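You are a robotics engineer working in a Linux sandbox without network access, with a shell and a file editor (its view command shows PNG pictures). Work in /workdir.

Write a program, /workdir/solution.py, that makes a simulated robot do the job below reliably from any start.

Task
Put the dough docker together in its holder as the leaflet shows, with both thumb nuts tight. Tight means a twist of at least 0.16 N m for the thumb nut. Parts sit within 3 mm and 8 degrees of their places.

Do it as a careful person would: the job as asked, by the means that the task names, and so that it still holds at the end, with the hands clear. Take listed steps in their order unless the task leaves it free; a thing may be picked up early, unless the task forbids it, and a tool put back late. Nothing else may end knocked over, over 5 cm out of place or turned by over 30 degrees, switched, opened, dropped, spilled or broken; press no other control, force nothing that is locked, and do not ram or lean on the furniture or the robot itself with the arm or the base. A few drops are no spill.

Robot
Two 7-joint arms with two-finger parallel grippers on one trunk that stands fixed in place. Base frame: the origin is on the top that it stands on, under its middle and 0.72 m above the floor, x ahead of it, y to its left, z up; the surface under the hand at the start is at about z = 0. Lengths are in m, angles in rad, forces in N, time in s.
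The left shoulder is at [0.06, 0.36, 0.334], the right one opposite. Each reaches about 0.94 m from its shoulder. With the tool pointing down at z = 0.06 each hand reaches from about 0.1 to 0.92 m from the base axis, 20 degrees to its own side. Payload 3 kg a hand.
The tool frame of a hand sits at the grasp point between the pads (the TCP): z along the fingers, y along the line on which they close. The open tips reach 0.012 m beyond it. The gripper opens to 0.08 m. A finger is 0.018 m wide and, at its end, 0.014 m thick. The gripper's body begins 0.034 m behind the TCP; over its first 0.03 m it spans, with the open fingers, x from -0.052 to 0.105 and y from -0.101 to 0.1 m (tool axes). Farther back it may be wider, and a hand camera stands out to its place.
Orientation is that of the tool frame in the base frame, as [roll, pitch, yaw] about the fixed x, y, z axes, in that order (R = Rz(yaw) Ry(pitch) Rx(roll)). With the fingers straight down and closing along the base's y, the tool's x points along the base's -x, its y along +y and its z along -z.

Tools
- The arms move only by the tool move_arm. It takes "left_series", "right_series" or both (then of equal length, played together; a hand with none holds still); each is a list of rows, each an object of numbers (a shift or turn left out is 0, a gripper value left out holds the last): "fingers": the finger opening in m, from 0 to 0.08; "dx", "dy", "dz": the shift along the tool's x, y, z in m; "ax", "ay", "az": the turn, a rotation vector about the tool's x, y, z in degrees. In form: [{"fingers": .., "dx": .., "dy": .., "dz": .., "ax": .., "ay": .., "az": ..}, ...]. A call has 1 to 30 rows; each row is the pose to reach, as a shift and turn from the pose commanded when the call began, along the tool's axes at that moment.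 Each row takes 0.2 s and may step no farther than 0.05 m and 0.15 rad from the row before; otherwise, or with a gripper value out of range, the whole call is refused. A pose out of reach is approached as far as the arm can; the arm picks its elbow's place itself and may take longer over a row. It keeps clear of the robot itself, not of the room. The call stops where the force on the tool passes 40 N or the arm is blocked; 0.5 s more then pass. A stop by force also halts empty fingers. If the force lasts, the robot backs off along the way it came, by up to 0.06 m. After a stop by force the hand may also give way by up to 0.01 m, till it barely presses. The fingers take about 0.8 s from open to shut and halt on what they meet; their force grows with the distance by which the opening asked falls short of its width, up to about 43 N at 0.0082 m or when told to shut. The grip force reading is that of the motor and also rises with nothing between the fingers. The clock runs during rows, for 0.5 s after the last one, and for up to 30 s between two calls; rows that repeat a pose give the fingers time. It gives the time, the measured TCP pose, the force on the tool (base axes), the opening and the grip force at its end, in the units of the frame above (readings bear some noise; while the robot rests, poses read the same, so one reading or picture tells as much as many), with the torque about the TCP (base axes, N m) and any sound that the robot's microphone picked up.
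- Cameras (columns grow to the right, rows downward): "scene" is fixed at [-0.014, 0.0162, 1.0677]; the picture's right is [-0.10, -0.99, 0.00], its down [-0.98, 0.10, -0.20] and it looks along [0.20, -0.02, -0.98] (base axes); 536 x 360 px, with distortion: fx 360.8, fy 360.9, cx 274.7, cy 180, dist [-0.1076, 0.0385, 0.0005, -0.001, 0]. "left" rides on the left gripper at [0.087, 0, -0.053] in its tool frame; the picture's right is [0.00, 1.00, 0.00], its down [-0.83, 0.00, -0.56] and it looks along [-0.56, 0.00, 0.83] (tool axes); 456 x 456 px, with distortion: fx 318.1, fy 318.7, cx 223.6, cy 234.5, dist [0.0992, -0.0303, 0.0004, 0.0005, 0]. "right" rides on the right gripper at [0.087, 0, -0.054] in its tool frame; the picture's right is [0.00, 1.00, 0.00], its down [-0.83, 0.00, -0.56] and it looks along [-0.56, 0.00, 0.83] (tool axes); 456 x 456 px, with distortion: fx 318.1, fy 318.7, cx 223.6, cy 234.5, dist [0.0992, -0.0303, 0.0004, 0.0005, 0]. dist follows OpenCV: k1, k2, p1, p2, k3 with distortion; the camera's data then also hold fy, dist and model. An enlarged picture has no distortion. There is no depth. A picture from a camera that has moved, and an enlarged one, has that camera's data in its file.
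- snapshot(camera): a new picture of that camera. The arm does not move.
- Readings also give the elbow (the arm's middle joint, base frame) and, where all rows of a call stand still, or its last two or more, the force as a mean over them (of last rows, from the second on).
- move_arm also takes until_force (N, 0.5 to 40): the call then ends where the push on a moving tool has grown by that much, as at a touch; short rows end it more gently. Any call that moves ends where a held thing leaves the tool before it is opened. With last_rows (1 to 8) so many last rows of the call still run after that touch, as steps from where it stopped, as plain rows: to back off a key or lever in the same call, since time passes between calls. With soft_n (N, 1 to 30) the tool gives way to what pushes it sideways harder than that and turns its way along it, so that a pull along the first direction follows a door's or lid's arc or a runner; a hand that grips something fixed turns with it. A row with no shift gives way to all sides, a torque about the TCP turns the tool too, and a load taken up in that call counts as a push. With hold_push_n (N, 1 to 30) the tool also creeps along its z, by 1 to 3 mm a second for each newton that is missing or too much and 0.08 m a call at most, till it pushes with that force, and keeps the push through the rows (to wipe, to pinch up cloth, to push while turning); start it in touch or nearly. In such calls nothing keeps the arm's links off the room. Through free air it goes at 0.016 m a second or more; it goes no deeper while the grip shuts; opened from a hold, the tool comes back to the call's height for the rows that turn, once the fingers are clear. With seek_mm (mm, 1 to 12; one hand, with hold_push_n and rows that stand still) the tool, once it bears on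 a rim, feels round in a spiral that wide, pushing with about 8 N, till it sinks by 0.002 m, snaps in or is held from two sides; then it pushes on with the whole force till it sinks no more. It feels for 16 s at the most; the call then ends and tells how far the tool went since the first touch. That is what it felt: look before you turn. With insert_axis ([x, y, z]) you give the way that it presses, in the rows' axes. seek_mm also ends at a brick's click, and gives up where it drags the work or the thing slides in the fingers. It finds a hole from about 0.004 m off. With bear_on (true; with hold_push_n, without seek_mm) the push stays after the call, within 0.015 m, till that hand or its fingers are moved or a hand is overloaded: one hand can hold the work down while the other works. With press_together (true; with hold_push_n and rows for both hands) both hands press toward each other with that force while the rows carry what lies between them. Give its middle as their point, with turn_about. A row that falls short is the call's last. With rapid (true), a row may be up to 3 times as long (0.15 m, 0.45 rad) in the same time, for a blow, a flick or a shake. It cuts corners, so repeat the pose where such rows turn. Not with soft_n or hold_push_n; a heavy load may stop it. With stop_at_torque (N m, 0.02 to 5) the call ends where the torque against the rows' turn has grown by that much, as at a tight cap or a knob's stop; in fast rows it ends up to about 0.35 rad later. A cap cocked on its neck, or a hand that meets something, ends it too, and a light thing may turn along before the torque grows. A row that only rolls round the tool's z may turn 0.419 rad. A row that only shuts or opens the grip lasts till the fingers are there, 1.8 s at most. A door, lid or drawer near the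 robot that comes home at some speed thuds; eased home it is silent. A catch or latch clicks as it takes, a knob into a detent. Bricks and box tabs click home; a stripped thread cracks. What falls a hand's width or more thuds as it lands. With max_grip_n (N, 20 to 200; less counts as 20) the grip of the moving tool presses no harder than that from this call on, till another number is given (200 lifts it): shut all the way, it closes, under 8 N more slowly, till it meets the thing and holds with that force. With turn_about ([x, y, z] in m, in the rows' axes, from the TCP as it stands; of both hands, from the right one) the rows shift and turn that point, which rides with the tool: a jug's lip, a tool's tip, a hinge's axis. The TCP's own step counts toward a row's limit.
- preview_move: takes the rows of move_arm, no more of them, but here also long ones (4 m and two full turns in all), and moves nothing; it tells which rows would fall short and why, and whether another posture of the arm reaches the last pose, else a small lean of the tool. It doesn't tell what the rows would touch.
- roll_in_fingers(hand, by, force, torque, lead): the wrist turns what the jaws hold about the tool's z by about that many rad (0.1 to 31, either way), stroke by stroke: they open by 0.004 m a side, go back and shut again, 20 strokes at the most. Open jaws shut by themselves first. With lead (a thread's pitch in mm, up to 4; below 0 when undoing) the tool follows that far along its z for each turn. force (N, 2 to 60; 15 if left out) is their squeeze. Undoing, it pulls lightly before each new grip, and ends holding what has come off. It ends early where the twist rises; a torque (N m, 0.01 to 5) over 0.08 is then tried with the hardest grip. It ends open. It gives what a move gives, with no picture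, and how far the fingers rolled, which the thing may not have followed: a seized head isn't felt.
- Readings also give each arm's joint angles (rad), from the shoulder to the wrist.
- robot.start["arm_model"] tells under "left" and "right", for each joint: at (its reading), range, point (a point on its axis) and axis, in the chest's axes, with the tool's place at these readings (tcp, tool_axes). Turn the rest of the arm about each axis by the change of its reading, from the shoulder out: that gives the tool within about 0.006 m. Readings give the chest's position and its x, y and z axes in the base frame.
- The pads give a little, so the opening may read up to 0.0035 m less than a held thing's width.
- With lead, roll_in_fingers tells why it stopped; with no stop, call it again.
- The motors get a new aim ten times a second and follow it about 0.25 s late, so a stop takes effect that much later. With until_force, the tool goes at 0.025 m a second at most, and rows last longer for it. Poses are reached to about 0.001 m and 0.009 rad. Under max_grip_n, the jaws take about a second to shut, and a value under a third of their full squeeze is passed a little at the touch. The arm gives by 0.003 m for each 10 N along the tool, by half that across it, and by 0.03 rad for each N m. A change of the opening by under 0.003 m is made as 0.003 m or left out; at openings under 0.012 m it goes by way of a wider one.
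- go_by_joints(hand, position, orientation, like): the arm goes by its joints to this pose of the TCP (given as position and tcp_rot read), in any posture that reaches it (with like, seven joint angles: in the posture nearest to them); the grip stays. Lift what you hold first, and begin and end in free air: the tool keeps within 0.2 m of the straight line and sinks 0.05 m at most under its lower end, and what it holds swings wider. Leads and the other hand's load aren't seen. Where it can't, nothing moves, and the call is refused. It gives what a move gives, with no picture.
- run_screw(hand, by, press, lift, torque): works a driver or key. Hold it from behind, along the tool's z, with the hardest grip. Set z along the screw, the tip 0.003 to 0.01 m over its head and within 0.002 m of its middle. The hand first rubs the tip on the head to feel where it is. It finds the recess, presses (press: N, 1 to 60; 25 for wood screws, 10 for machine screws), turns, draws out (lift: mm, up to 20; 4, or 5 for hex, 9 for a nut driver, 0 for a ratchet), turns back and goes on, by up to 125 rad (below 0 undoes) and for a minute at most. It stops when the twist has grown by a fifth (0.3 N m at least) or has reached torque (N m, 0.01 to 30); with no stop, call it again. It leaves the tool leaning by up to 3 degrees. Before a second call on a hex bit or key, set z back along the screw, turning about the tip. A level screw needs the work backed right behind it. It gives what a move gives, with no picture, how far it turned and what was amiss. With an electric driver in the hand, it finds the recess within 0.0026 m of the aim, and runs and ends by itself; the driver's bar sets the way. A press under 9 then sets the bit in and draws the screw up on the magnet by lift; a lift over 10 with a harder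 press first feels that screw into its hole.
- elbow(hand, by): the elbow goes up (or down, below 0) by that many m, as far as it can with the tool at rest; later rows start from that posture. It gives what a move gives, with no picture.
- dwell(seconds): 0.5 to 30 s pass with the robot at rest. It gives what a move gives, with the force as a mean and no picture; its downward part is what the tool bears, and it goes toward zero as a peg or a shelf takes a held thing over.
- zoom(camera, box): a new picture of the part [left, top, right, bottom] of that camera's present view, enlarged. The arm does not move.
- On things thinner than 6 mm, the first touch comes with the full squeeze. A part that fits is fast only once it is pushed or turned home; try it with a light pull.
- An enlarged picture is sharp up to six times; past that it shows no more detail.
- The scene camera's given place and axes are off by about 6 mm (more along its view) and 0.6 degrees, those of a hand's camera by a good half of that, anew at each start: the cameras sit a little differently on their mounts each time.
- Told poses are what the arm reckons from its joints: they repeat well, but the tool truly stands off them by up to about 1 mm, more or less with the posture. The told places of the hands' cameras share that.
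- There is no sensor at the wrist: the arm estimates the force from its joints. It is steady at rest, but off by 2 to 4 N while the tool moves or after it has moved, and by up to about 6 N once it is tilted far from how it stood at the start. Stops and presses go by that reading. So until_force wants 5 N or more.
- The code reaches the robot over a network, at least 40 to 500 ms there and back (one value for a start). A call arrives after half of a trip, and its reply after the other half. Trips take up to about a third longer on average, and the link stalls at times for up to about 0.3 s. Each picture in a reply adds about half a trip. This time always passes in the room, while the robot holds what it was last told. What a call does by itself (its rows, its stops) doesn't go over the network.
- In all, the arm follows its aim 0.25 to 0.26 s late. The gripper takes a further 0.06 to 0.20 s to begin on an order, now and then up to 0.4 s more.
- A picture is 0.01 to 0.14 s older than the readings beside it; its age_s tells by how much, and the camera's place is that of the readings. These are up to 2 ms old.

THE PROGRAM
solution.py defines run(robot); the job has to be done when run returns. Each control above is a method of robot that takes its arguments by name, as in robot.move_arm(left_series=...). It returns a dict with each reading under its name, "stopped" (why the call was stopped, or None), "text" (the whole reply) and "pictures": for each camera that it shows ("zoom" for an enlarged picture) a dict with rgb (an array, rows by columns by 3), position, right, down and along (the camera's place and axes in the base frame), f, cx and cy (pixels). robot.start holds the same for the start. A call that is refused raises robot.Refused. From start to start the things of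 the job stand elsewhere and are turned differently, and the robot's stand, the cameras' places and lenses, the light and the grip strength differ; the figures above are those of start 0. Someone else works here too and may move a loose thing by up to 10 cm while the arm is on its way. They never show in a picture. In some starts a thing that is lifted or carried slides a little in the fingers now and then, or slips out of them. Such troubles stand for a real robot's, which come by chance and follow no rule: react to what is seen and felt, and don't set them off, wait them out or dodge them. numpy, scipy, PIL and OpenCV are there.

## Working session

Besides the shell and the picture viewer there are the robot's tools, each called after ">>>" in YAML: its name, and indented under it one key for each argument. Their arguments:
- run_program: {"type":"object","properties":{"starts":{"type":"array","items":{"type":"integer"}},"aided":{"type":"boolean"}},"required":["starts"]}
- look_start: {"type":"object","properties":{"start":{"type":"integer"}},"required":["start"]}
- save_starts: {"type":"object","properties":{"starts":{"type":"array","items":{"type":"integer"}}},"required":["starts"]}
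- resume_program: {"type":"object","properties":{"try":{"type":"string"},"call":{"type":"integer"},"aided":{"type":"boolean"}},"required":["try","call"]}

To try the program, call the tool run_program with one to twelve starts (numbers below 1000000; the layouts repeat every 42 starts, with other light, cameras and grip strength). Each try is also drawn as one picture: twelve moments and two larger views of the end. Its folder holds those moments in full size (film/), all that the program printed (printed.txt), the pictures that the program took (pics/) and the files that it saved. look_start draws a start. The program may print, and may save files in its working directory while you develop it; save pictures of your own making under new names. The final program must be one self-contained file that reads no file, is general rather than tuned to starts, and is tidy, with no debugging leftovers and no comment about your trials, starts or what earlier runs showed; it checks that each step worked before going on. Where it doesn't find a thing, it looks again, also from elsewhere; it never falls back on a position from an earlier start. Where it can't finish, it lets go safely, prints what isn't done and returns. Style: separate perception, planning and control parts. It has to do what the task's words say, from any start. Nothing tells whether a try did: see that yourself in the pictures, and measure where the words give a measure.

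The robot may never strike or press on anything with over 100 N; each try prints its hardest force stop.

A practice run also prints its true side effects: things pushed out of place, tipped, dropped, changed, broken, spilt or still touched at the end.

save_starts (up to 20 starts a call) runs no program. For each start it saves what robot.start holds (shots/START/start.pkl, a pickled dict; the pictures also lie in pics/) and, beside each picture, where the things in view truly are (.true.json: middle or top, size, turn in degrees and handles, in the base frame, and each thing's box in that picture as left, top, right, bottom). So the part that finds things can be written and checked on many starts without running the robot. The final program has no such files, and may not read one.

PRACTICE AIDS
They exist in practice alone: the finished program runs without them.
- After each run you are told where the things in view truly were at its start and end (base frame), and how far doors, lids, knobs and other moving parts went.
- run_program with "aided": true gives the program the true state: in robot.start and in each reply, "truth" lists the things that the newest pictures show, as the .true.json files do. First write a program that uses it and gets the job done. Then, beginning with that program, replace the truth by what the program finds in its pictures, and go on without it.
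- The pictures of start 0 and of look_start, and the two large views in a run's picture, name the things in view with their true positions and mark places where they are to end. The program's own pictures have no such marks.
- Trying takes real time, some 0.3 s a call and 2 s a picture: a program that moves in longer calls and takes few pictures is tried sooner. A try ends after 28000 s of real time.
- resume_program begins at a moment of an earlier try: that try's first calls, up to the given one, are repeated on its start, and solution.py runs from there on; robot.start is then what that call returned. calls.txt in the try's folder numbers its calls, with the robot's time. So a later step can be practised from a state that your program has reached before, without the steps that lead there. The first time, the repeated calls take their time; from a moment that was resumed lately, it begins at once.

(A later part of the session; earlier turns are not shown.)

>>> run_program:
  starts: [9,13,14,19]
  aided: true

```text
start 9: the program ran to its end; ended at 1638 s after 785 calls; force stops 0; side effects: none; picture: runs/028_start9/film.png
truly, at the start (base frame, m): brass collar middle [0.298, -0.256, 0.005], turned -74.0 degrees; pin wheel middle [0.496, 0.233, 0.005], turned -67.0 degrees; red spacer middle [0.245, -0.135, 0.005], turned -34.0 degrees; pin wheel middle [0.104, 0.207, 0.005], turned -79.0 degrees; red spacer middle [0.388, -0.251, 0.005], turned 80.0 degrees; pin wheel middle [0.119, 0.106, 0.005], turned -87.0 degrees; red spacer middle [0.085, -0.127, 0.005], turned 178.0 degrees; pin wheel middle [0.335, 0.24, 0.005], turned -35.0 degrees; red spacer middle [0.251, -0.212, 0.005], turned -132.0 degrees; pin wheel middle [0.24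, 0.116, 0.005], turned -78.0 degrees; red spacer middle [0.331, -0.051, 0.005], turned -145.0 degrees; pin wheel middle [0.461, 0.129, 0.005], turned -172.0 degrees; brass collar middle [0.286, -0.087, 0.005], turned -81.0 degrees; side plate middle [0.399, -0.117, 0.005], turned 153.0 degrees; thumb nut middle [0.211, -0.06, 0.008], turned -57.0 degrees; thumb nut middle [0.155, -0.076, 0.008], turned -99.0 degrees
truly, at the end (base frame, m): pin wheel middle [0.496, 0.233, 0.005], turned -67.0 degrees; pin wheel middle [0.231, 0.019, 0.07], turned 150.0 degrees; pin wheel middle [0.231, 0.019, 0.051], turned 164.0 degrees; pin wheel middle [0.231, 0.019, 0.089], turned 133.0 degrees; red spacer middle [0.337, 0.374, 0.005], turned -32.0 degrees; pin wheel middle [0.23, 0.019, 0.033], turned -147.0 degrees; pin wheel middle [0.461, 0.129, 0.005], turned -172.0 degrees; brass collar middle [0.275, -0.009, 0.026], turned -13.0 degrees; side plate middle [0.401, -0.118, 0.005], turned 150.0 degrees; thumb nut middle [0.211, -0.06, 0.008], turned -57.0 degrees; thumb nut middle [0.155, -0.076, 0.008], turned -99.0 degrees; garlic jar middle [0.29, 0.37, 0.043], turned -88.0 degrees; oil cruet middle [0.375, 0.37, 0.063], turned -85.0 degrees; chilli jar middle [0.205, 0.37, 0.043], turned -92.0 degrees; oregano jar middle [0.29, 0.455, 0.043], turned -96.0 degrees; vinegar cruet middle [0.375, 0.455, 0.063], turned -94.0 degrees
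(test drop) collar
(test drop) collar
(test drop) collar
(test drop) collar
(test drop) spacer
(test drop) wheel
(test drop) spacer
(test drop) spacer
(test drop) spacer
(test drop) spacer
(test drop) spacer
the wheel slipped out of the right hand
Not done, because no spacer could be picked up. Still to do: spacer, wheel, spacer, wheel, collar, plate, nut, nut.

start 13: the program ran to its end; ended at 1283 s after 643 calls; force stops 0; side effects: none; picture: runs/028_start13/film.png
truly, at the start (base frame, m): brass collar middle [0.183, -0.025, 0.005], turned -147.0 degrees; pin wheel middle [0.178, 0.058, 0.005], turned -93.0 degrees; red spacer middle [0.332, -0.174, 0.005], turned 103.0 degrees; pin wheel middle [0.549, 0.133, 0.005], turned 21.0 degrees; red spacer middle [0.38, -0.128, 0.005], turned -14.0 degrees; pin wheel middle [0.274, 0.176, 0.005], turned 130.0 degrees; red spacer middle [0.225, -0.193, 0.005], turned 115.0 degrees; pin wheel middle [0.165, 0.163, 0.005], turned -123.0 degrees; red spacer middle [0.444, -0.222, 0.005], turned 85.0 degrees; pin wheel middle [0.441, 0.193, 0.005], turned 127.0 degrees; red spacer middle [0.379, -0.036, 0.005], turned -27.0 degrees; pin wheel middle [0.499, 0.299, 0.005], turned 162.0 degrees; brass collar middle [0.288, -0.079, 0.005], turned 56.0 degrees; side plate middle [0.44, -0.084, 0.005], turned 168.0 degrees; thumb nut middle [0.277, -0.266, 0.008], turned -142.0 degrees; thumb nut middle [0.282, -0.215, 0.008], turned 72.0 degrees
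truly, at the end (base frame, m): brass collar middle [0.345, 0.018, 0.012], turned -89.0 degrees; pin wheel middle [0.28, 0.07, 0.032], turned -90.0 degrees; pin wheel middle [0.279, 0.07, 0.108], turned 150.0 degrees; pin wheel middle [0.279, 0.07, 0.051], turned -14.0 degrees; pin wheel middle [0.279, 0.07, 0.07], turned -119.0 degrees; red spacer middle [0.395, 0.104, 0.015], turned 48.0 degrees; pin wheel middle [0.279, 0.07, 0.089], turned -166.0 degrees; pin wheel middle [0.499, 0.299, 0.005], turned 162.0 degrees; side plate middle [0.44, -0.084, 0.005], turned 168.0 degrees; thumb nut middle [0.277, -0.266, 0.008], turned -142.0 degrees; thumb nut middle [0.282, -0.215, 0.008], turned 72.0 degrees; docker frame middle [0.373, 0.07, 0.086], turned -90.0 degrees; docker leaflet middle [0.574, -0.237, 0.12], turned -92.0 degrees
(test drop) collar
(test drop) collar
(test drop) spacer
(test drop) spacer
Not done, because no spacer could be picked up. Still to do: spacer, wheel, collar, plate, nut, nut.

start 14: the program ran to its end; ended at 1058 s after 506 calls; force stops 1, the hardest at 40 N; side effects: none; picture: runs/028_start14/film.png
truly, at the start (base frame, m): brass collar middle [0.236, -0.124, 0.005], turned -113.0 degrees; pin wheel middle [0.32, -0.123, 0.005], turned -168.0 degrees; red spacer middle [0.435, -0.198, 0.005], turned 43.0 degrees; pin wheel middle [0.189, 0.186, 0.005], turned -162.0 degrees; red spacer middle [0.241, -0.271, 0.005], turned -42.0 degrees; pin wheel middle [0.355, 0.133, 0.005], turned 121.0 degrees; red spacer middle [0.18, 0.056, 0.005], turned 87.0 degrees; pin wheel middle [0.334, 0.23, 0.005], turned -126.0 degrees; red spacer middle [0.185, -0.179, 0.005], turned 68.0 degrees; pin wheel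 middle [0.549, -0.011, 0.005], turned -68.0 degrees; red spacer middle [0.395, -0.356, 0.005], turned -108.0 degrees; pin wheel middle [0.47, 0.177, 0.005], turned 86.0 degrees; brass collar middle [0.194, 0.106, 0.005], turned -69.0 degrees; side plate middle [0.332, -0.296, 0.005], turned -11.0 degrees; thumb nut middle [0.255, -0.339, 0.008], turned 80.0 degrees; thumb nut middle [0.408, -0.131, 0.008], turned 0.0 degrees
truly, at the end (base frame, m): pin wheel middle [0.281, -0.031, 0.032], turned 151.0 degrees; pin wheel middle [0.28, -0.031, 0.07], turned -178.0 degrees; pin wheel middle [0.28, -0.031, 0.051], turned 131.0 degrees; pin wheel middle [0.28, -0.03, 0.089], turned 135.0 degrees; pin wheel middle [0.28, -0.031, 0.108], turned -149.0 degrees; red spacer middle [0.281, -0.03, 0.117], turned -100.0 degrees; pin wheel middle [0.672, 0.447, 0.032], turned -108.0 degrees; brass collar middle [0.194, 0.106, 0.005], turned -69.0 degrees; side plate middle [0.332, -0.296, 0.005], turned -11.0 degrees; thumb nut middle [0.255, -0.339, 0.008], turned 80.0 degrees; thumb nut middle [0.408, -0.131, 0.008], turned 0.0 degrees; docker frame middle [0.374, -0.03, 0.086], turned -90.0 degrees
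(test drop) wheel
(test drop) wheel
Not done, because no wheel is in sight. Still to do: wheel, collar, plate, nut, nut.

start 19: the program ran to its end; ended at 1641 s after 830 calls; force stops 0; side effects: none; picture: runs/028_start19/film.png
truly, at the start (base frame, m): brass collar middle [0.423, -0.227, 0.005], turned -85.0 degrees; pin wheel middle [0.338, -0.038, 0.005], turned 177.0 degrees; red spacer middle [0.339, -0.16, 0.005], turned 110.0 degrees; pin wheel middle [0.227, 0.289, 0.005], turned -73.0 degrees; red spacer middle [0.41, -0.01, 0.005], turned -34.0 degrees; pin wheel middle [0.465, 0.183, 0.005], turned 98.0 degrees; red spacer middle [0.063, -0.078, 0.005], turned 180.0 degrees; pin wheel middle [0.149, 0.079, 0.005], turned -108.0 degrees; red spacer middle [0.403, -0.135, 0.005], turned -56.0 degrees; pin wheel middle [0.304, 0.188, 0.005], turned 27.0 degrees; red spacer middle [0.123, -0.05, 0.005], turned 15.0 degrees; pin wheel middle [0.249, -0.012, 0.005], turned -74.0 degrees; brass collar middle [0.372, 0.26, 0.005], turned 155.0 degrees; side plate middle [0.352, -0.262, 0.005], turned -151.0 degrees; thumb nut middle [0.272, -0.208, 0.008], turned -114.0 degrees; thumb nut middle [0.452, -0.081, 0.008], turned -95.0 degrees
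truly, at the end (base frame, m): brass collar middle [0.423, -0.227, 0.005], turned -85.0 degrees; pin wheel middle [0.28, 0.07, 0.07], turned 60.0 degrees; red spacer middle [0.316, 0.091, 0.026], turned 128.0 degrees; pin wheel middle [0.227, 0.289, 0.005], turned -73.0 degrees; pin wheel middle [0.281, 0.07, 0.108], turned 150.0 degrees; pin wheel middle [0.28, 0.07, 0.089], turned -105.0 degrees; red spacer middle [0.28, 0.07, 0.098], turned 25.0 degrees; pin wheel middle [0.281, 0.069, 0.051], turned -44.0 degrees; pin wheel middle [0.28, 0.07, 0.032], turned -150.0 degrees; side plate middle [0.352, -0.262, 0.005], turned -151.0 degrees; thumb nut middle [0.272, -0.208, 0.008], turned -114.0 degrees; thumb nut middle [0.452, -0.081, 0.008], turned -95.0 degrees; docker frame middle [0.374, 0.07, 0.086], turned -90.0 degrees; docker leaflet middle [0.589, -0.163, 0.12], turned -90.0 degrees
(test drop) collar
(test drop) spacer
(test drop) spacer
(test drop) wheel
(test drop) spacer
(test drop) spacer
(test drop) spacer
Not done, because no spacer could be picked up. Still to do: spacer, wheel, collar, plate, nut, nut.
```

```bash
cd /workdir; for s in 9 13 14 19; do echo "== $s"; grep -E "DROP|STRAY |ASTRAY|put_down \[|stopped" runs/028_start$s/dev.log | cut -c1-230 | awk '{k=$0; sub(/^ *[0-9.]+ /,"",k); if(k!=p) print; p=k}' | head -34; done
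```

```text
== 9
 148.2 DROP collar [0.048, -0.033, 0.0]
 221.3 STRAY collar [125, 127, 129, 131] spot [0.279, -0.012, 0.012] -> 1.02 [0.278, -0.014, 0.028] lean 0 truth [('collar', [0.278, -0.014, 0.026], 0)]
 221.3 << best_way collar ASTRAY [277.5, -14.3, 32.1] y0.8 l0.2 -> left [277.5, -27.7, 39.5] h90.0 t-30.0 o37 w25 cost 2.45 None
 288.4 DROP collar [0.003, 0.038, 0.0]
 368.0 STRAY collar [198, 200, 202, 204] spot [0.236, 0.059, 0.012] -> 0.99 [0.235, 0.057, 0.027] lean 1 truth [('collar', [0.235, 0.057, 0.026], 0)]
 368.0 << best_way collar ASTRAY [234.7, 57.4, 31.8] y-0.9 l0.7 -> right [234.7, 64.9, 39.2] h-90.0 t-30.0 o37 w25 cost 1.16 None
 406.2 >> put_down []
 467.1 DROP collar [0.023, 0.041, 0.0]
 548.7 STRAY collar [276, 278, 280, 282] spot [0.297, 0.156, 0.012] -> 0.86 [0.292, 0.155, 0.015] lean 90 truth [('collar', [0.292, 0.155, 0.012], 90)]
 548.7 << best_way collar ASTRAY [291.4, 151.0, 14.7] y-10.3 l89.6 -> right [293.3, 161.5, 21.3] h-100.0 t-24.0 o37 w25 cost 2.77 None
 581.9 >> put_down []
 639.9 DROP collar [0.08, -0.046, 0.0]
 829.5 DROP spacer [0.012, 0.063, 0.0]
 860.0 >> put_down []
 932.1 DROP wheel [-0.038, 0.053, 0.0]
1120.6 DROP spacer [0.055, 0.011, 0.0]
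1168.5 DROP spacer [0.091, -0.073, 0.0]
1194.6 >> put_down []
1234.2 DROP spacer [-0.042, 0.066, 0.0]
1267.9 DROP spacer [0.103, 0.017, 0.0]
1346.4 DROP spacer [0.13, 0.058, 0.0]
1372.8 >> put_down []
1467.4 #706 go_b r [315.6, 158.3, 299.4] h44.3 t-0.6 w0.0 F [-1.2, 0.8, -0.1] Mz -0.05 q [1.12, 0.12, -0.01, 2.01, -0.0, 1.0, 0.34]  stopped (right hand): the held thing left the tool; the commanded pose is now the measured one he
== 13
 147.8 DROP collar [0.032, -0.066, 0.0]
 175.1 DROP collar [0.095, -0.065, 0.0]
 260.2 STRAY collar [130, 132, 134, 136] spot [0.339, 0.012, 0.012] -> 0.83 [0.337, 0.012, 0.013] lean 89 truth [('collar', [0.339, 0.013, 0.012], 90)]
 260.2 << best_way collar ASTRAY [334.9, 8.6, 12.6] y-29.3 l89.2 -> left [332.1, 1.6, 24.2] h-115.0 t48.0 o37 w25 cost 3.67 None
 378.0 #186 move r [280.8, 70.5, 156.0] h-14.9 t0.2 w56.2 F [-0.8, 0.4, 1.7] Mz -0.07 q [1.12, 0.11, -0.02, 2.45, 0.01, 0.58, 1.35] {'until_force': 8} stopped in row 3 (right hand): the force on the tool changed by as much as was 
 383.7 #191 move r [280.7, 70.6, 155.7] h-14.9 t0.2 w56.2 F [-1.4, -0.5, 1.0] Mz -0.01 q [1.11, 0.11, -0.02, 2.45, 0.01, 0.58, 1.35] {'until_force': 8} stopped in row 3 (right hand): the force on the tool changed by as much as was
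 417.7 DROP spacer [-0.026, 0.032, 0.0]
 502.5 STRAY spacer [256, 258, 260, 262] spot [0.249, 0.102, 0.012] -> 0.97 [0.247, 0.101, 0.025] lean 0 truth [('spacer', [0.248, 0.101, 0.026], 0)]
 502.5 << best_way spacer ASTRAY [247.3, 100.8, 29.7] y-0.9 l0.1 -> right [247.3, 114.3, 36.5] h-90.0 t-30.0 o34 w22 cost 1.90 None
 533.8 >> put_down []
 919.8 DROP spacer [0.115, 0.035, 0.0]
 993.2 STRAY spacer [499, 501, 503, 505] spot [0.394, 0.107, 0.012] -> 0.95 [0.393, 0.104, 0.015] lean 1 truth [('spacer', [0.395, 0.104, 0.015], 0)]
 993.2 << best_way spacer ASTRAY [393.5, 103.7, 20.0] y-0.1 l0.5 -> None None
1088.8 STRAY spacer [545, 547, 549, 551] spot [0.395, 0.106, 0.012] -> 0.96 [0.393, 0.104, 0.015] lean 2 truth [('spacer', [0.395, 0.104, 0.015], 0)]
1088.8 << best_way spacer ASTRAY [393.4, 103.8, 20.0] y-0.5 l1.8 -> None None
1185.1 STRAY spacer [591, 593, 595, 597] spot [0.394, 0.106, 0.012] -> 0.96 [0.394, 0.104, 0.014] lean 2 truth [('spacer', [0.395, 0.104, 0.015], 0)]
1185.1 << best_way spacer ASTRAY [393.7, 103.9, 19.4] y0.7 l2.4 -> None None
1282.3 STRAY spacer [637, 639, 641, 643] spot [0.394, 0.106, 0.012] -> 0.95 [0.394, 0.104, 0.014] lean 0 truth [('spacer', [0.395, 0.104, 0.015], 0)]
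1282.3 << best_way spacer ASTRAY [394.1, 103.9, 19.4] y-1.3 l0.5 -> None None
== 14
 207.9 DROP wheel [0.032, 0.045, 0.0]
 289.5 STRAY wheel [147, 149, 151, 153] spot [0.352, 0.096, 0.012] -> 1.14 [0.354, 0.099, 0.009] lean 16 truth [(' wheel', [0.354, 0.099, 0.009], 165), (' wheel', [0.356, 0.133, 0.005], 0)]
 323.2 STRAY wheel [156, 158, 160, 162] spot [0.333, -0.029, 0.149] -> 0.54 [0.366, -0.036, 0.143] lean 88 truth []
 323.2 << best_way wheel ASTRAY [354.4, 98.1, 13.6] y21.6 l16.0 -> left [354.4, 97.6, 15.1] h-85.0 t12.0 o69 w57 cost 0.40 None
 363.4 >> put_down []
 784.8 #361 go_b r [296.5, 47.5, 236.4] h-13.9 t74.5 w79.4 F [-2.4, 0.4, -1.3] Mz -0.3 q [-0.03, 0.43, 0.71, 2.18, 0.89, 1.52, -0.16]  stopped (right hand): the force on the tool passed its limit at 40 N (the readings are from aft
 971.3 DROP wheel [0.1, 0.023, -0.0]
1057.0 STRAY wheel [500, 502, 504, 506] spot [0.333, -0.03, 0.149] -> 0.54 [0.33, -0.057, 0.137] lean 83 truth []
== 19
 134.7 DROP collar [0.108, 0.019, 0.0]
 242.5 DROP spacer [0.001, -0.067, 0.0]
 316.3 STRAY spacer [173, 175, 177, 179] spot [0.256, -0.003, 0.012] -> 0.84 [0.254, -0.003, 0.011] lean 90 truth [('spacer', [0.254, -0.004, 0.01], 90)]
 316.3 << best_way spacer ASTRAY [249.3, -4.5, 11.4] y-76.1 l89.9 -> right [249.5, -4.5, 17.6] h15.0 t-18.0 o34 w22 cost 3.71 None
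 346.2 >> put_down []
 436.6 DROP spacer [0.005, -0.07, 0.0]
 454.2 >> put_down []
 647.9 DROP wheel [-0.017, -0.069, 0.0]
 725.6 #350 move l [282.3, 69.2, 155.3] h14.9 t-0.2 w56.3 F [1.7, 0.4, -1.2] Mz 0.0 q [0.81, -0.19, 0.12, 2.83, 0.04, 0.51, 1.16] {'until_force': 8} stopped in row 2 (left hand): the force on the tool changed by as much as was ask
 730.3 #355 move l [282.8, 69.6, 156.2] h14.8 t-0.2 w56.3 F [1.4, 0.1, -0.3] Mz 0.09 q [0.8, -0.19, 0.12, 2.83, 0.04, 0.5, 1.15] {'until_force': 8} stopped in row 3 (left hand): the force on the tool changed by as much as was aske
 760.2 DROP spacer [0.037, 0.027, 0.0]
 836.2 STRAY spacer [421, 423, 425, 427] spot [0.322, 0.093, 0.012] -> 0.82 [0.316, 0.092, 0.027] lean 1 truth [('spacer', [0.316, 0.091, 0.026], 0)]
 836.2 << best_way spacer ASTRAY [316.4, 91.8, 32.2] y1.6 l0.6 -> None None
 871.9 DROP spacer [0.073, -0.028, 0.0]
 945.0 STRAY spacer [480, 482, 484, 486] spot [0.42, -0.001, 0.012] -> 0.87 [0.419, -0.0, 0.011] lean 90 truth [('spacer', [0.419, 0.0, 0.01], 90)]
 945.0 << best_way spacer ASTRAY [416.6, 4.2, 11.0] y30.1 l89.9 -> right [421.5, -4.3, 17.2] h120.0 t-18.0 o34 w22 cost 4.44 None
 970.6 >> put_down []
1023.9 DROP spacer [0.108, -0.021, 0.0]
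1106.1 >> put_down []
1277.2 << best_way spacer ASTRAY [316.4, 91.8, 32.2] y1.6 l0.6 -> None None
1364.2 STRAY spacer [686, 688, 690, 692] spot [0.319, 0.091, 0.012] -> 0.74 [0.317, 0.091, 0.027] lean 1 truth [('spacer', [0.316, 0.091, 0.026], 0)]
1364.2 << best_way spacer ASTRAY [316.6, 91.5, 32.1] y-0.6 l0.8 -> None None
1456.5 STRAY spacer [732, 734, 736, 738] spot [0.319, 0.091, 0.012] -> 0.74 [0.317, 0.092, 0.026] lean 0 truth [('spacer', [0.316, 0.091, 0.026], 0)]
1456.5 << best_way spacer ASTRAY [316.7, 91.6, 31.1] y-0.1 l0.4 -> None None
1549.1 STRAY spacer [778, 780, 782, 784] spot [0.319, 0.091, 0.012] -> 0.75 [0.317, 0.092, 0.026] lean 1 truth [('spacer', [0.316, 0.091, 0.026], 0)]
1549.1 << best_way spacer ASTRAY [316.8, 91.6, 30.6] y0.8 l0.9 -> None None
1640.4 STRAY spacer [824, 826, 828, 830] spot [0.319, 0.091, 0.012] -> 0.74 [0.317, 0.092, 0.027] lean 0 truth [('spacer', [0.316, 0.091, 0.026], 0)]
1640.4 << best_way spacer ASTRAY [316.7, 91.6, 31.7] y-0.4 l0.4 -> None None
```

```bash
cd /workdir && grep -B12 -A6 "passed its limit" runs/028_start14/dev.log | cut -c1-200; grep -E "best_way spacer" runs/028_start9/dev.log | tail -8 | cut -c1-150
```

```text
 752.5 >> slide []
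 755.6 #352 move l [397.9, 204.5, 279.7] h-65.8 t40.1 w0.0 F [2.2, 2.5, -1.0] Mz 0.36 q [0.68, -0.09, -0.07, 2.31, -0.34, 1.55, -0.41]   
 761.1 #353 move l [385.2, 233.8, 32.1] h-65.8 t40.1 w0.0 F [3.4, 2.2, -3.1] Mz 0.5 q [0.62, 0.41, -0.09, 2.45, -0.44, 0.93, -0.24]   
 763.0 #354 move l [378.9, 245.3, 16.7] h-65.7 t39.7 w0.0 F [2.3, 3.4, -2.1] Mz 0.43 q [0.61, 0.44, -0.1, 2.48, -0.46, 0.87, -0.22] {'until_force': 8}  
 766.7 #355 move l [319.7, 218.6, 17.2] h-65.8 t39.6 w0.0 F [3.1, 1.2, -2.3] Mz 0.35 q [0.67, 0.39, -0.03, 2.58, -0.41, 0.85, -0.13] {'until_force': 12}  
 767.8 #356 move l [323.5, 220.6, 17.1] h-65.8 t39.7 w0.0 F [3.5, 1.3, -2.8] Mz 0.31 q [0.66, 0.39, -0.03, 2.57, -0.42, 0.85, -0.14]   
 767.8 << slide 
 770.1 #357 move l [341.0, 179.8, 279.8] h-65.9 t39.4 w0.0 F [0.5, 1.1, -2.0] Mz 0.29 q [0.67, -0.18, 0.06, 2.4, -0.25, 1.56, -0.34]   
 772.0 #358 move l [341.4, 180.3, 279.8] h-65.8 t39.6 w79.7 F [1.0, 1.4, -1.3] Mz 0.33 q [0.67, -0.18, 0.06, 2.4, -0.26, 1.57, -0.34]   
 772.0 >> best_way []
 772.0 << best_way wheel [279.0, 206.0, 9.0] y23.5 l0.0 -> right [279.0, 206.0, 13.5] h68.5 t0.0 o69 w57 cost 0.19 None
 779.0 #360 go_b l [-180.6, 775.4, 479.9] h119.8 t-0.1 w79.7 F [-0.2, 1.4, -2.0] Mz 0.09 q [-2.04, -0.26, -0.05, 1.97, -0.01, 1.42, 0.01]   
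 784.8 #361 go_b r [296.5, 47.5, 236.4] h-13.9 t74.5 w79.4 F [-2.4, 0.4, -1.3] Mz -0.3 q [-0.03, 0.43, 0.71, 2.18, 0.89, 1.52, -0.16]  stopped (right hand): the force on the tool passed its limit at 4
 784.8 >> best_way []
 784.8 << best_way wheel [279.0, 206.0, 9.0] y23.5 l0.0 -> right [279.0, 206.0, 13.5] h98.5 t0.0 o69 w57 cost 0.22 None
 786.9 #362 move r [300.9, 45.2, 278.2] h-14.8 t75.1 w79.4 F [-2.5, 0.9, -9.1] Mz -0.36 q [-0.07, 0.34, 0.73, 2.17, 0.94, 1.6, -0.13]   stops so far: 1, the hardest at 40 N
 790.1 #363 go_b r [279.5, 206.0, 279.5] h98.7 t-0.0 w79.4 F [-0.8, -0.9, -1.0] Mz -0.1 q [1.17, 0.22, 0.03, 1.91, -0.0, 1.0, -0.52]   stops so far: 1, the hardest at 40 N
 797.0 #365 move r [278.3, 206.1, 43.8] h98.2 t0.0 w69.4 F [0.6, -0.3, -0.1] Mz -0.05 q [1.18, 0.63, 0.02, 1.98, -0.02, 0.53, -0.5]   stops so far: 1, the hardest at 40 N
 797.0 #366 fit wheel 0.84 [278.5, 206.9, 10.0] y23.2 l0.1 d [0.0, 0.8, 1.0]
1613.5 << best_way spacer [338.2, 374.6, 10.0] y0.0 l0.0 -> None None
1626.2 << best_way spacer [337.8, 374.7, 10.0] y-0.0 l0.0 -> None None
1626.2 << best_way spacer [337.8, 374.7, 10.0] y-0.0 l0.0 -> None None
1626.2 << best_way spacer [337.8, 374.7, 10.0] y-0.0 l0.0 -> None None
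1626.2 << best_way spacer [337.8, 374.7, 10.0] y-0.0 l0.0 -> None None
1626.2 << best_way spacer [337.8, 374.7, 10.0] y-0.0 l0.0 -> None None
1626.2 << best_way spacer [337.8, 374.7, 10.0] y-0.0 l0.0 -> None None
1637.8 << best_way spacer [337.9, 374.9, 10.0] y-0.0 l0.0 -> None None
```

```bash
cd /workdir && grep -E " (go_b|move) r " runs/028_start14/dev.log | grep -B3 "#361" | cut -c1-160; grep "#361\|^361\| 361 " runs/028_start14/calls.txt | cut -c1-400; grep "#361" runs/028_start14/dev.log | cut -c130-520; ls runs/028_start14/film | head -20
```

```text
 720.0 #343 move r [279.3, -30.5, 213.9] h0.2 t0.4 w79.4 F [-0.2, 0.0, -1.1] Mz -0.16 q [0.87, -0.26, 0.11, 2.7, 0.05, 0.71, 0.94]   
 730.7 #346 move r [278.8, -30.1, 280.5] h0.2 t0.4 w79.4 F [-0.8, -0.8, -1.8] Mz -0.14 q [0.91, -0.4, 0.07, 2.62, 0.04, 0.92, 0.95]   
 736.6 #347 go_b r [-180.0, -775.5, 479.8] h-120.0 t0.1 w79.4 F [-0.1, -0.5, -0.6] Mz -0.1 q [-2.02, -0.26, -0.07, 1.97, -0.01, 1.43, 0.01]   
 784.8 #361 go_b r [296.5, 47.5, 236.4] h-13.9 t74.5 w79.4 F [-2.4, 0.4, -1.3] Mz -0.3 q [-0.03, 0.43, 0.71, 2.18, 0.89, 1.52, -0.16]  stopped (right hand): the
361 784.8 s go_by_joints
.16]  stopped (right hand): the force on the tool passed its limit at 40 N (the readings are from after the stop); the commanded pose is now the measured one stops so far: 1, the hardest at 40 N stopped (right hand): the force on the tool passed its limit at 40 N (the readings are from after the stop); the commanded 
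00_0s.png
01_40s.png
02_66s.png
03_105s.png
04_184s.png
05_231s.png
06_347s.png
07_438s.png
08_602s.png
09_844s.png
10_937s.png
11_1058s.png
```

View /workdir/runs/028_start14/film.png

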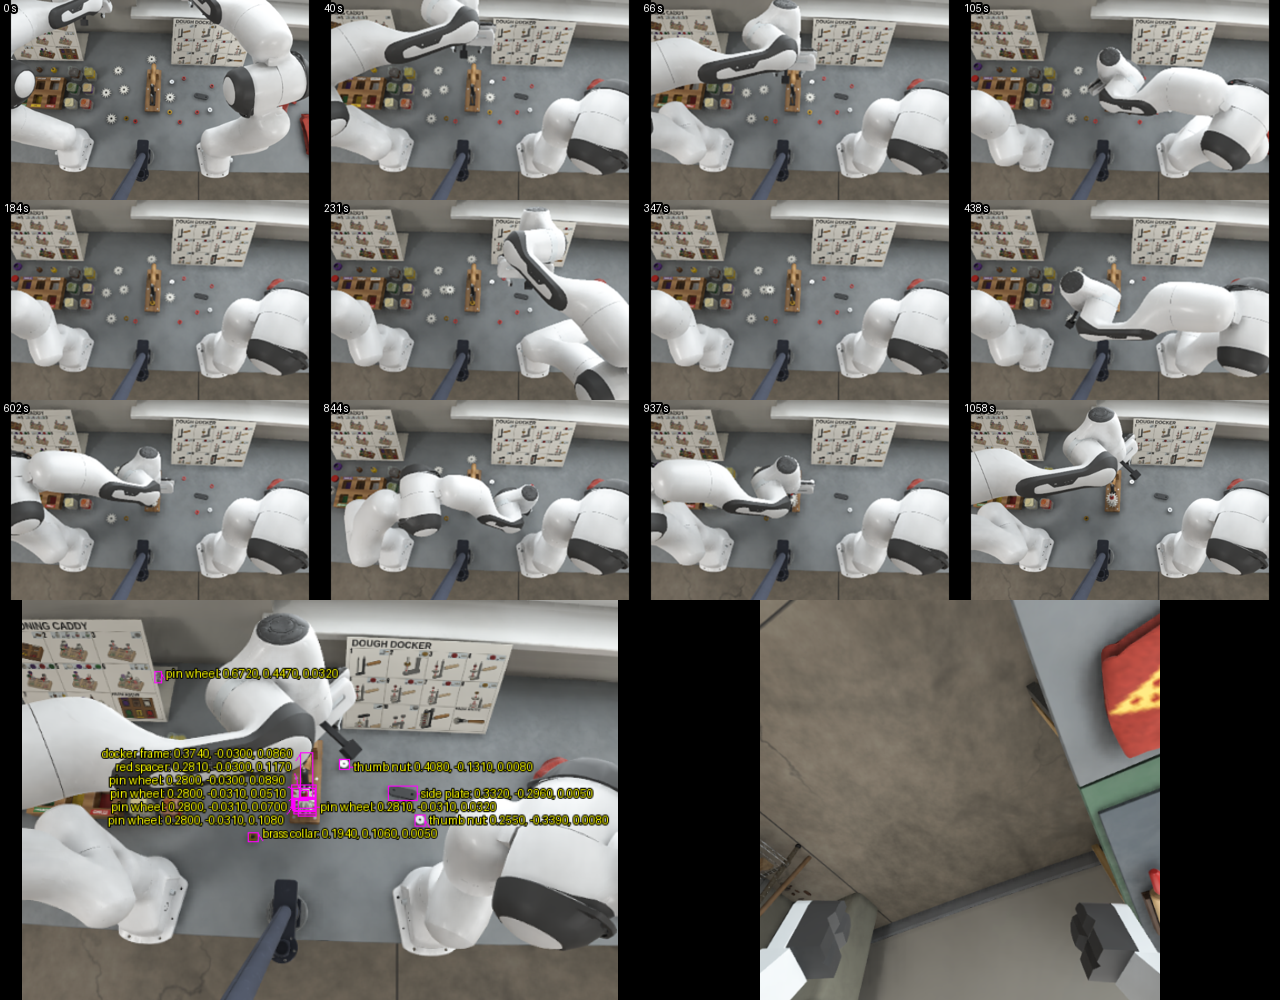

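```bash
cd /workdir && python3 lg.py 028_start9 132 150 | cut -c1-170; echo; python3 lg.py 028_start13 137 152 | cut -c1-170; cat lg.py
```

```text
 241.9 #132 go_b r [-179.9,-776.3,480.1] h-120.0 t0.1 w79.9 F [-0.9,1.0,1.0] Mz -0.06
 249.6 #133 go_b l [278.2,-45.2,279.8] h90.1 t-30.2 w79.9 F [-1.0,-2.2,1.4] Mz -0.15
 254.8 #135 move l [277.0,-45.6,69.4] h89.9 t-29.8 w37.4 F [-0.4,-3.9,2.0] Mz -0.01
 254.8 #136 fit collar 0.87 [277.2,-14.0,30.3] y0.6 l0.4 d [-0.3,0.3,-1.8]
 257.4 #137 move l [276.5,-27.2,40.0] h89.9 t-29.8 w37.4 F [-1.5,-3.2,1.7] Mz -0.02 uf8}
 258.9 #138 move l [276.5,-27.6,40.1] h89.9 t-29.8 w0.0 F [-2.2,-3.6,3.9] Mz -0.06
 260.2 #139 move l [276.5,-27.6,40.0] h89.9 t-29.8 w37.1 F [-1.9,-3.8,1.9] Mz -0.08
 262.1 #140 move l [275.5,-45.6,279.6] h89.9 t-29.6 w37.1 F [-1.2,-2.7,2.1] Mz -0.12
 263.7 #141 move l [275.6,-45.7,279.2] h89.9 t-29.8 w79.6 F [-1.1,-2.9,1.9] Mz -0.14
 263.7 << best_way collar [298.0,-256.7,9.0] y0.0 l0.0 -> left [298.0,-256.7,13.5] h-0.0 t0.0 o37 w25 cost 0.22 None
 272.8 #143 go_b l [298.8,-256.5,279.9] h-0.0 t0.0 w79.6 F [-0.6,-1.2,2.4] Mz -0.12
 278.6 #145 move l [297.3,-257.0,43.5] h-0.0 t-0.1 w37.1 F [-0.1,-1.1,2.6] Mz 0.08
 278.6 #146 fit collar 0.96 [297.0,-255.9,9.1] y-1.2 l0.2 d [-0.9,0.8,0.1]
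 281.1 #147 move l [296.9,-256.5,13.3] h-0.0 t0.0 w37.1 F [-1.2,-1.2,3.5] Mz 0.23 uf8}
 282.2 #148 move l [297.0,-256.5,13.4] h-0.0 t0.0 w23.1 F [-1.1,-1.1,3.8] Mz 0.24
 284.3 #149 move l [297.3,-256.1,280.1] h-0.0 t0.0 w23.1 F [-1.2,-1.5,1.4] Mz 0.1
 287.1 #150 go_b l [233.7,57.2,279.9] h-11.1 t-1.3 w23.1 F [-0.2,-1.5,1.2] Mz -0.01

 273.9 #137 go_b r [-180.1,-776.3,479.7] h-120.2 t0.1 w79.7 F [-0.3,-0.8,0.3] Mz -0.2
 281.2 #138 go_b l [310.8,-44.7,280.2] h-114.8 t48.0 w79.9 F [2.2,2.7,-1.0] Mz 0.06
 287.5 #140 move l [318.3,-27.6,54.2] h-115.1 t48.0 w37.2 F [3.0,1.7,0.9] Mz 0.24
 287.5 #141 fit collar 0.73 [336.6,8.3,12.2] y-29.1 l90.2 d [1.7,-0.2,-0.4]
 290.9 #142 move l [333.5,0.4,24.3] h-115.2 t48.0 w37.2 F [2.3,1.5,-1.3] Mz 0.23 uf8}
 293.6 #143 move l [333.6,-0.3,25.1] h-115.2 t47.9 w0.0 F [0.7,0.8,1.2] Mz 0.08
 295.1 #144 move l [333.7,0.8,23.9] h-115.2 t48.0 w37.0 F [1.0,1.3,-1.1] Mz 0.08
 298.2 #145 move l [312.6,-46.0,279.4] h-115.2 t48.0 w37.0 F [2.9,2.3,-1.1] Mz 0.18
 300.4 #146 move l [312.3,-46.0,280.3] h-115.2 t48.0 w79.9 F [2.7,2.6,-0.7] Mz 0.11
 300.4 << best_way collar [287.6,-78.7,9.0] y-0.1 l0.0 -> left [287.6,-78.7,13.5] h-0.0 t0.0 o37 w25 cost 0.00 None
 306.2 #148 go_b l [287.7,-78.2,280.1] h0.1 t0.0 w79.9 F [-0.2,0.0,0.0] Mz -0.09
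 312.7 #150 move l [285.8,-80.1,43.4] h-0.0 t0.2 w37.0 F [0.2,0.8,1.8] Mz 0.07
 312.7 #151 fit collar 0.95 [287.3,-78.9,9.4] y-3.5 l0.2 d [1.4,0.7,0.4]
 315.6 #152 move l [287.2,-78.5,13.8] h0.0 t-0.3 w37.0 F [0.8,-0.1,-0.3] Mz 0.07 uf8}
import sys,re
# usage: lg.py run from_call to_call [q]
d=sys.argv[1]; a=int(sys.argv[2]) if len(sys.argv)>2 else 0; b=int(sys.argv[3]) if len(sys.argv)>3 else 10**9
n=0
for l in open('runs/%s/dev.log'%d):
    m=re.search(r'#(\d+)',l)
    if m: n=int(m.group(1))
    if a<=n<=b and '>> best_way' not in l and '>> measure_held' not in l:
        if 'q' not in sys.argv: l=re.sub(r' q \[[^\]]*\]','',l)
        l=l.replace("{'until_force': ","uf").replace(', ',',').replace('  ',' ')
        print(l.rstrip()[:210])
```

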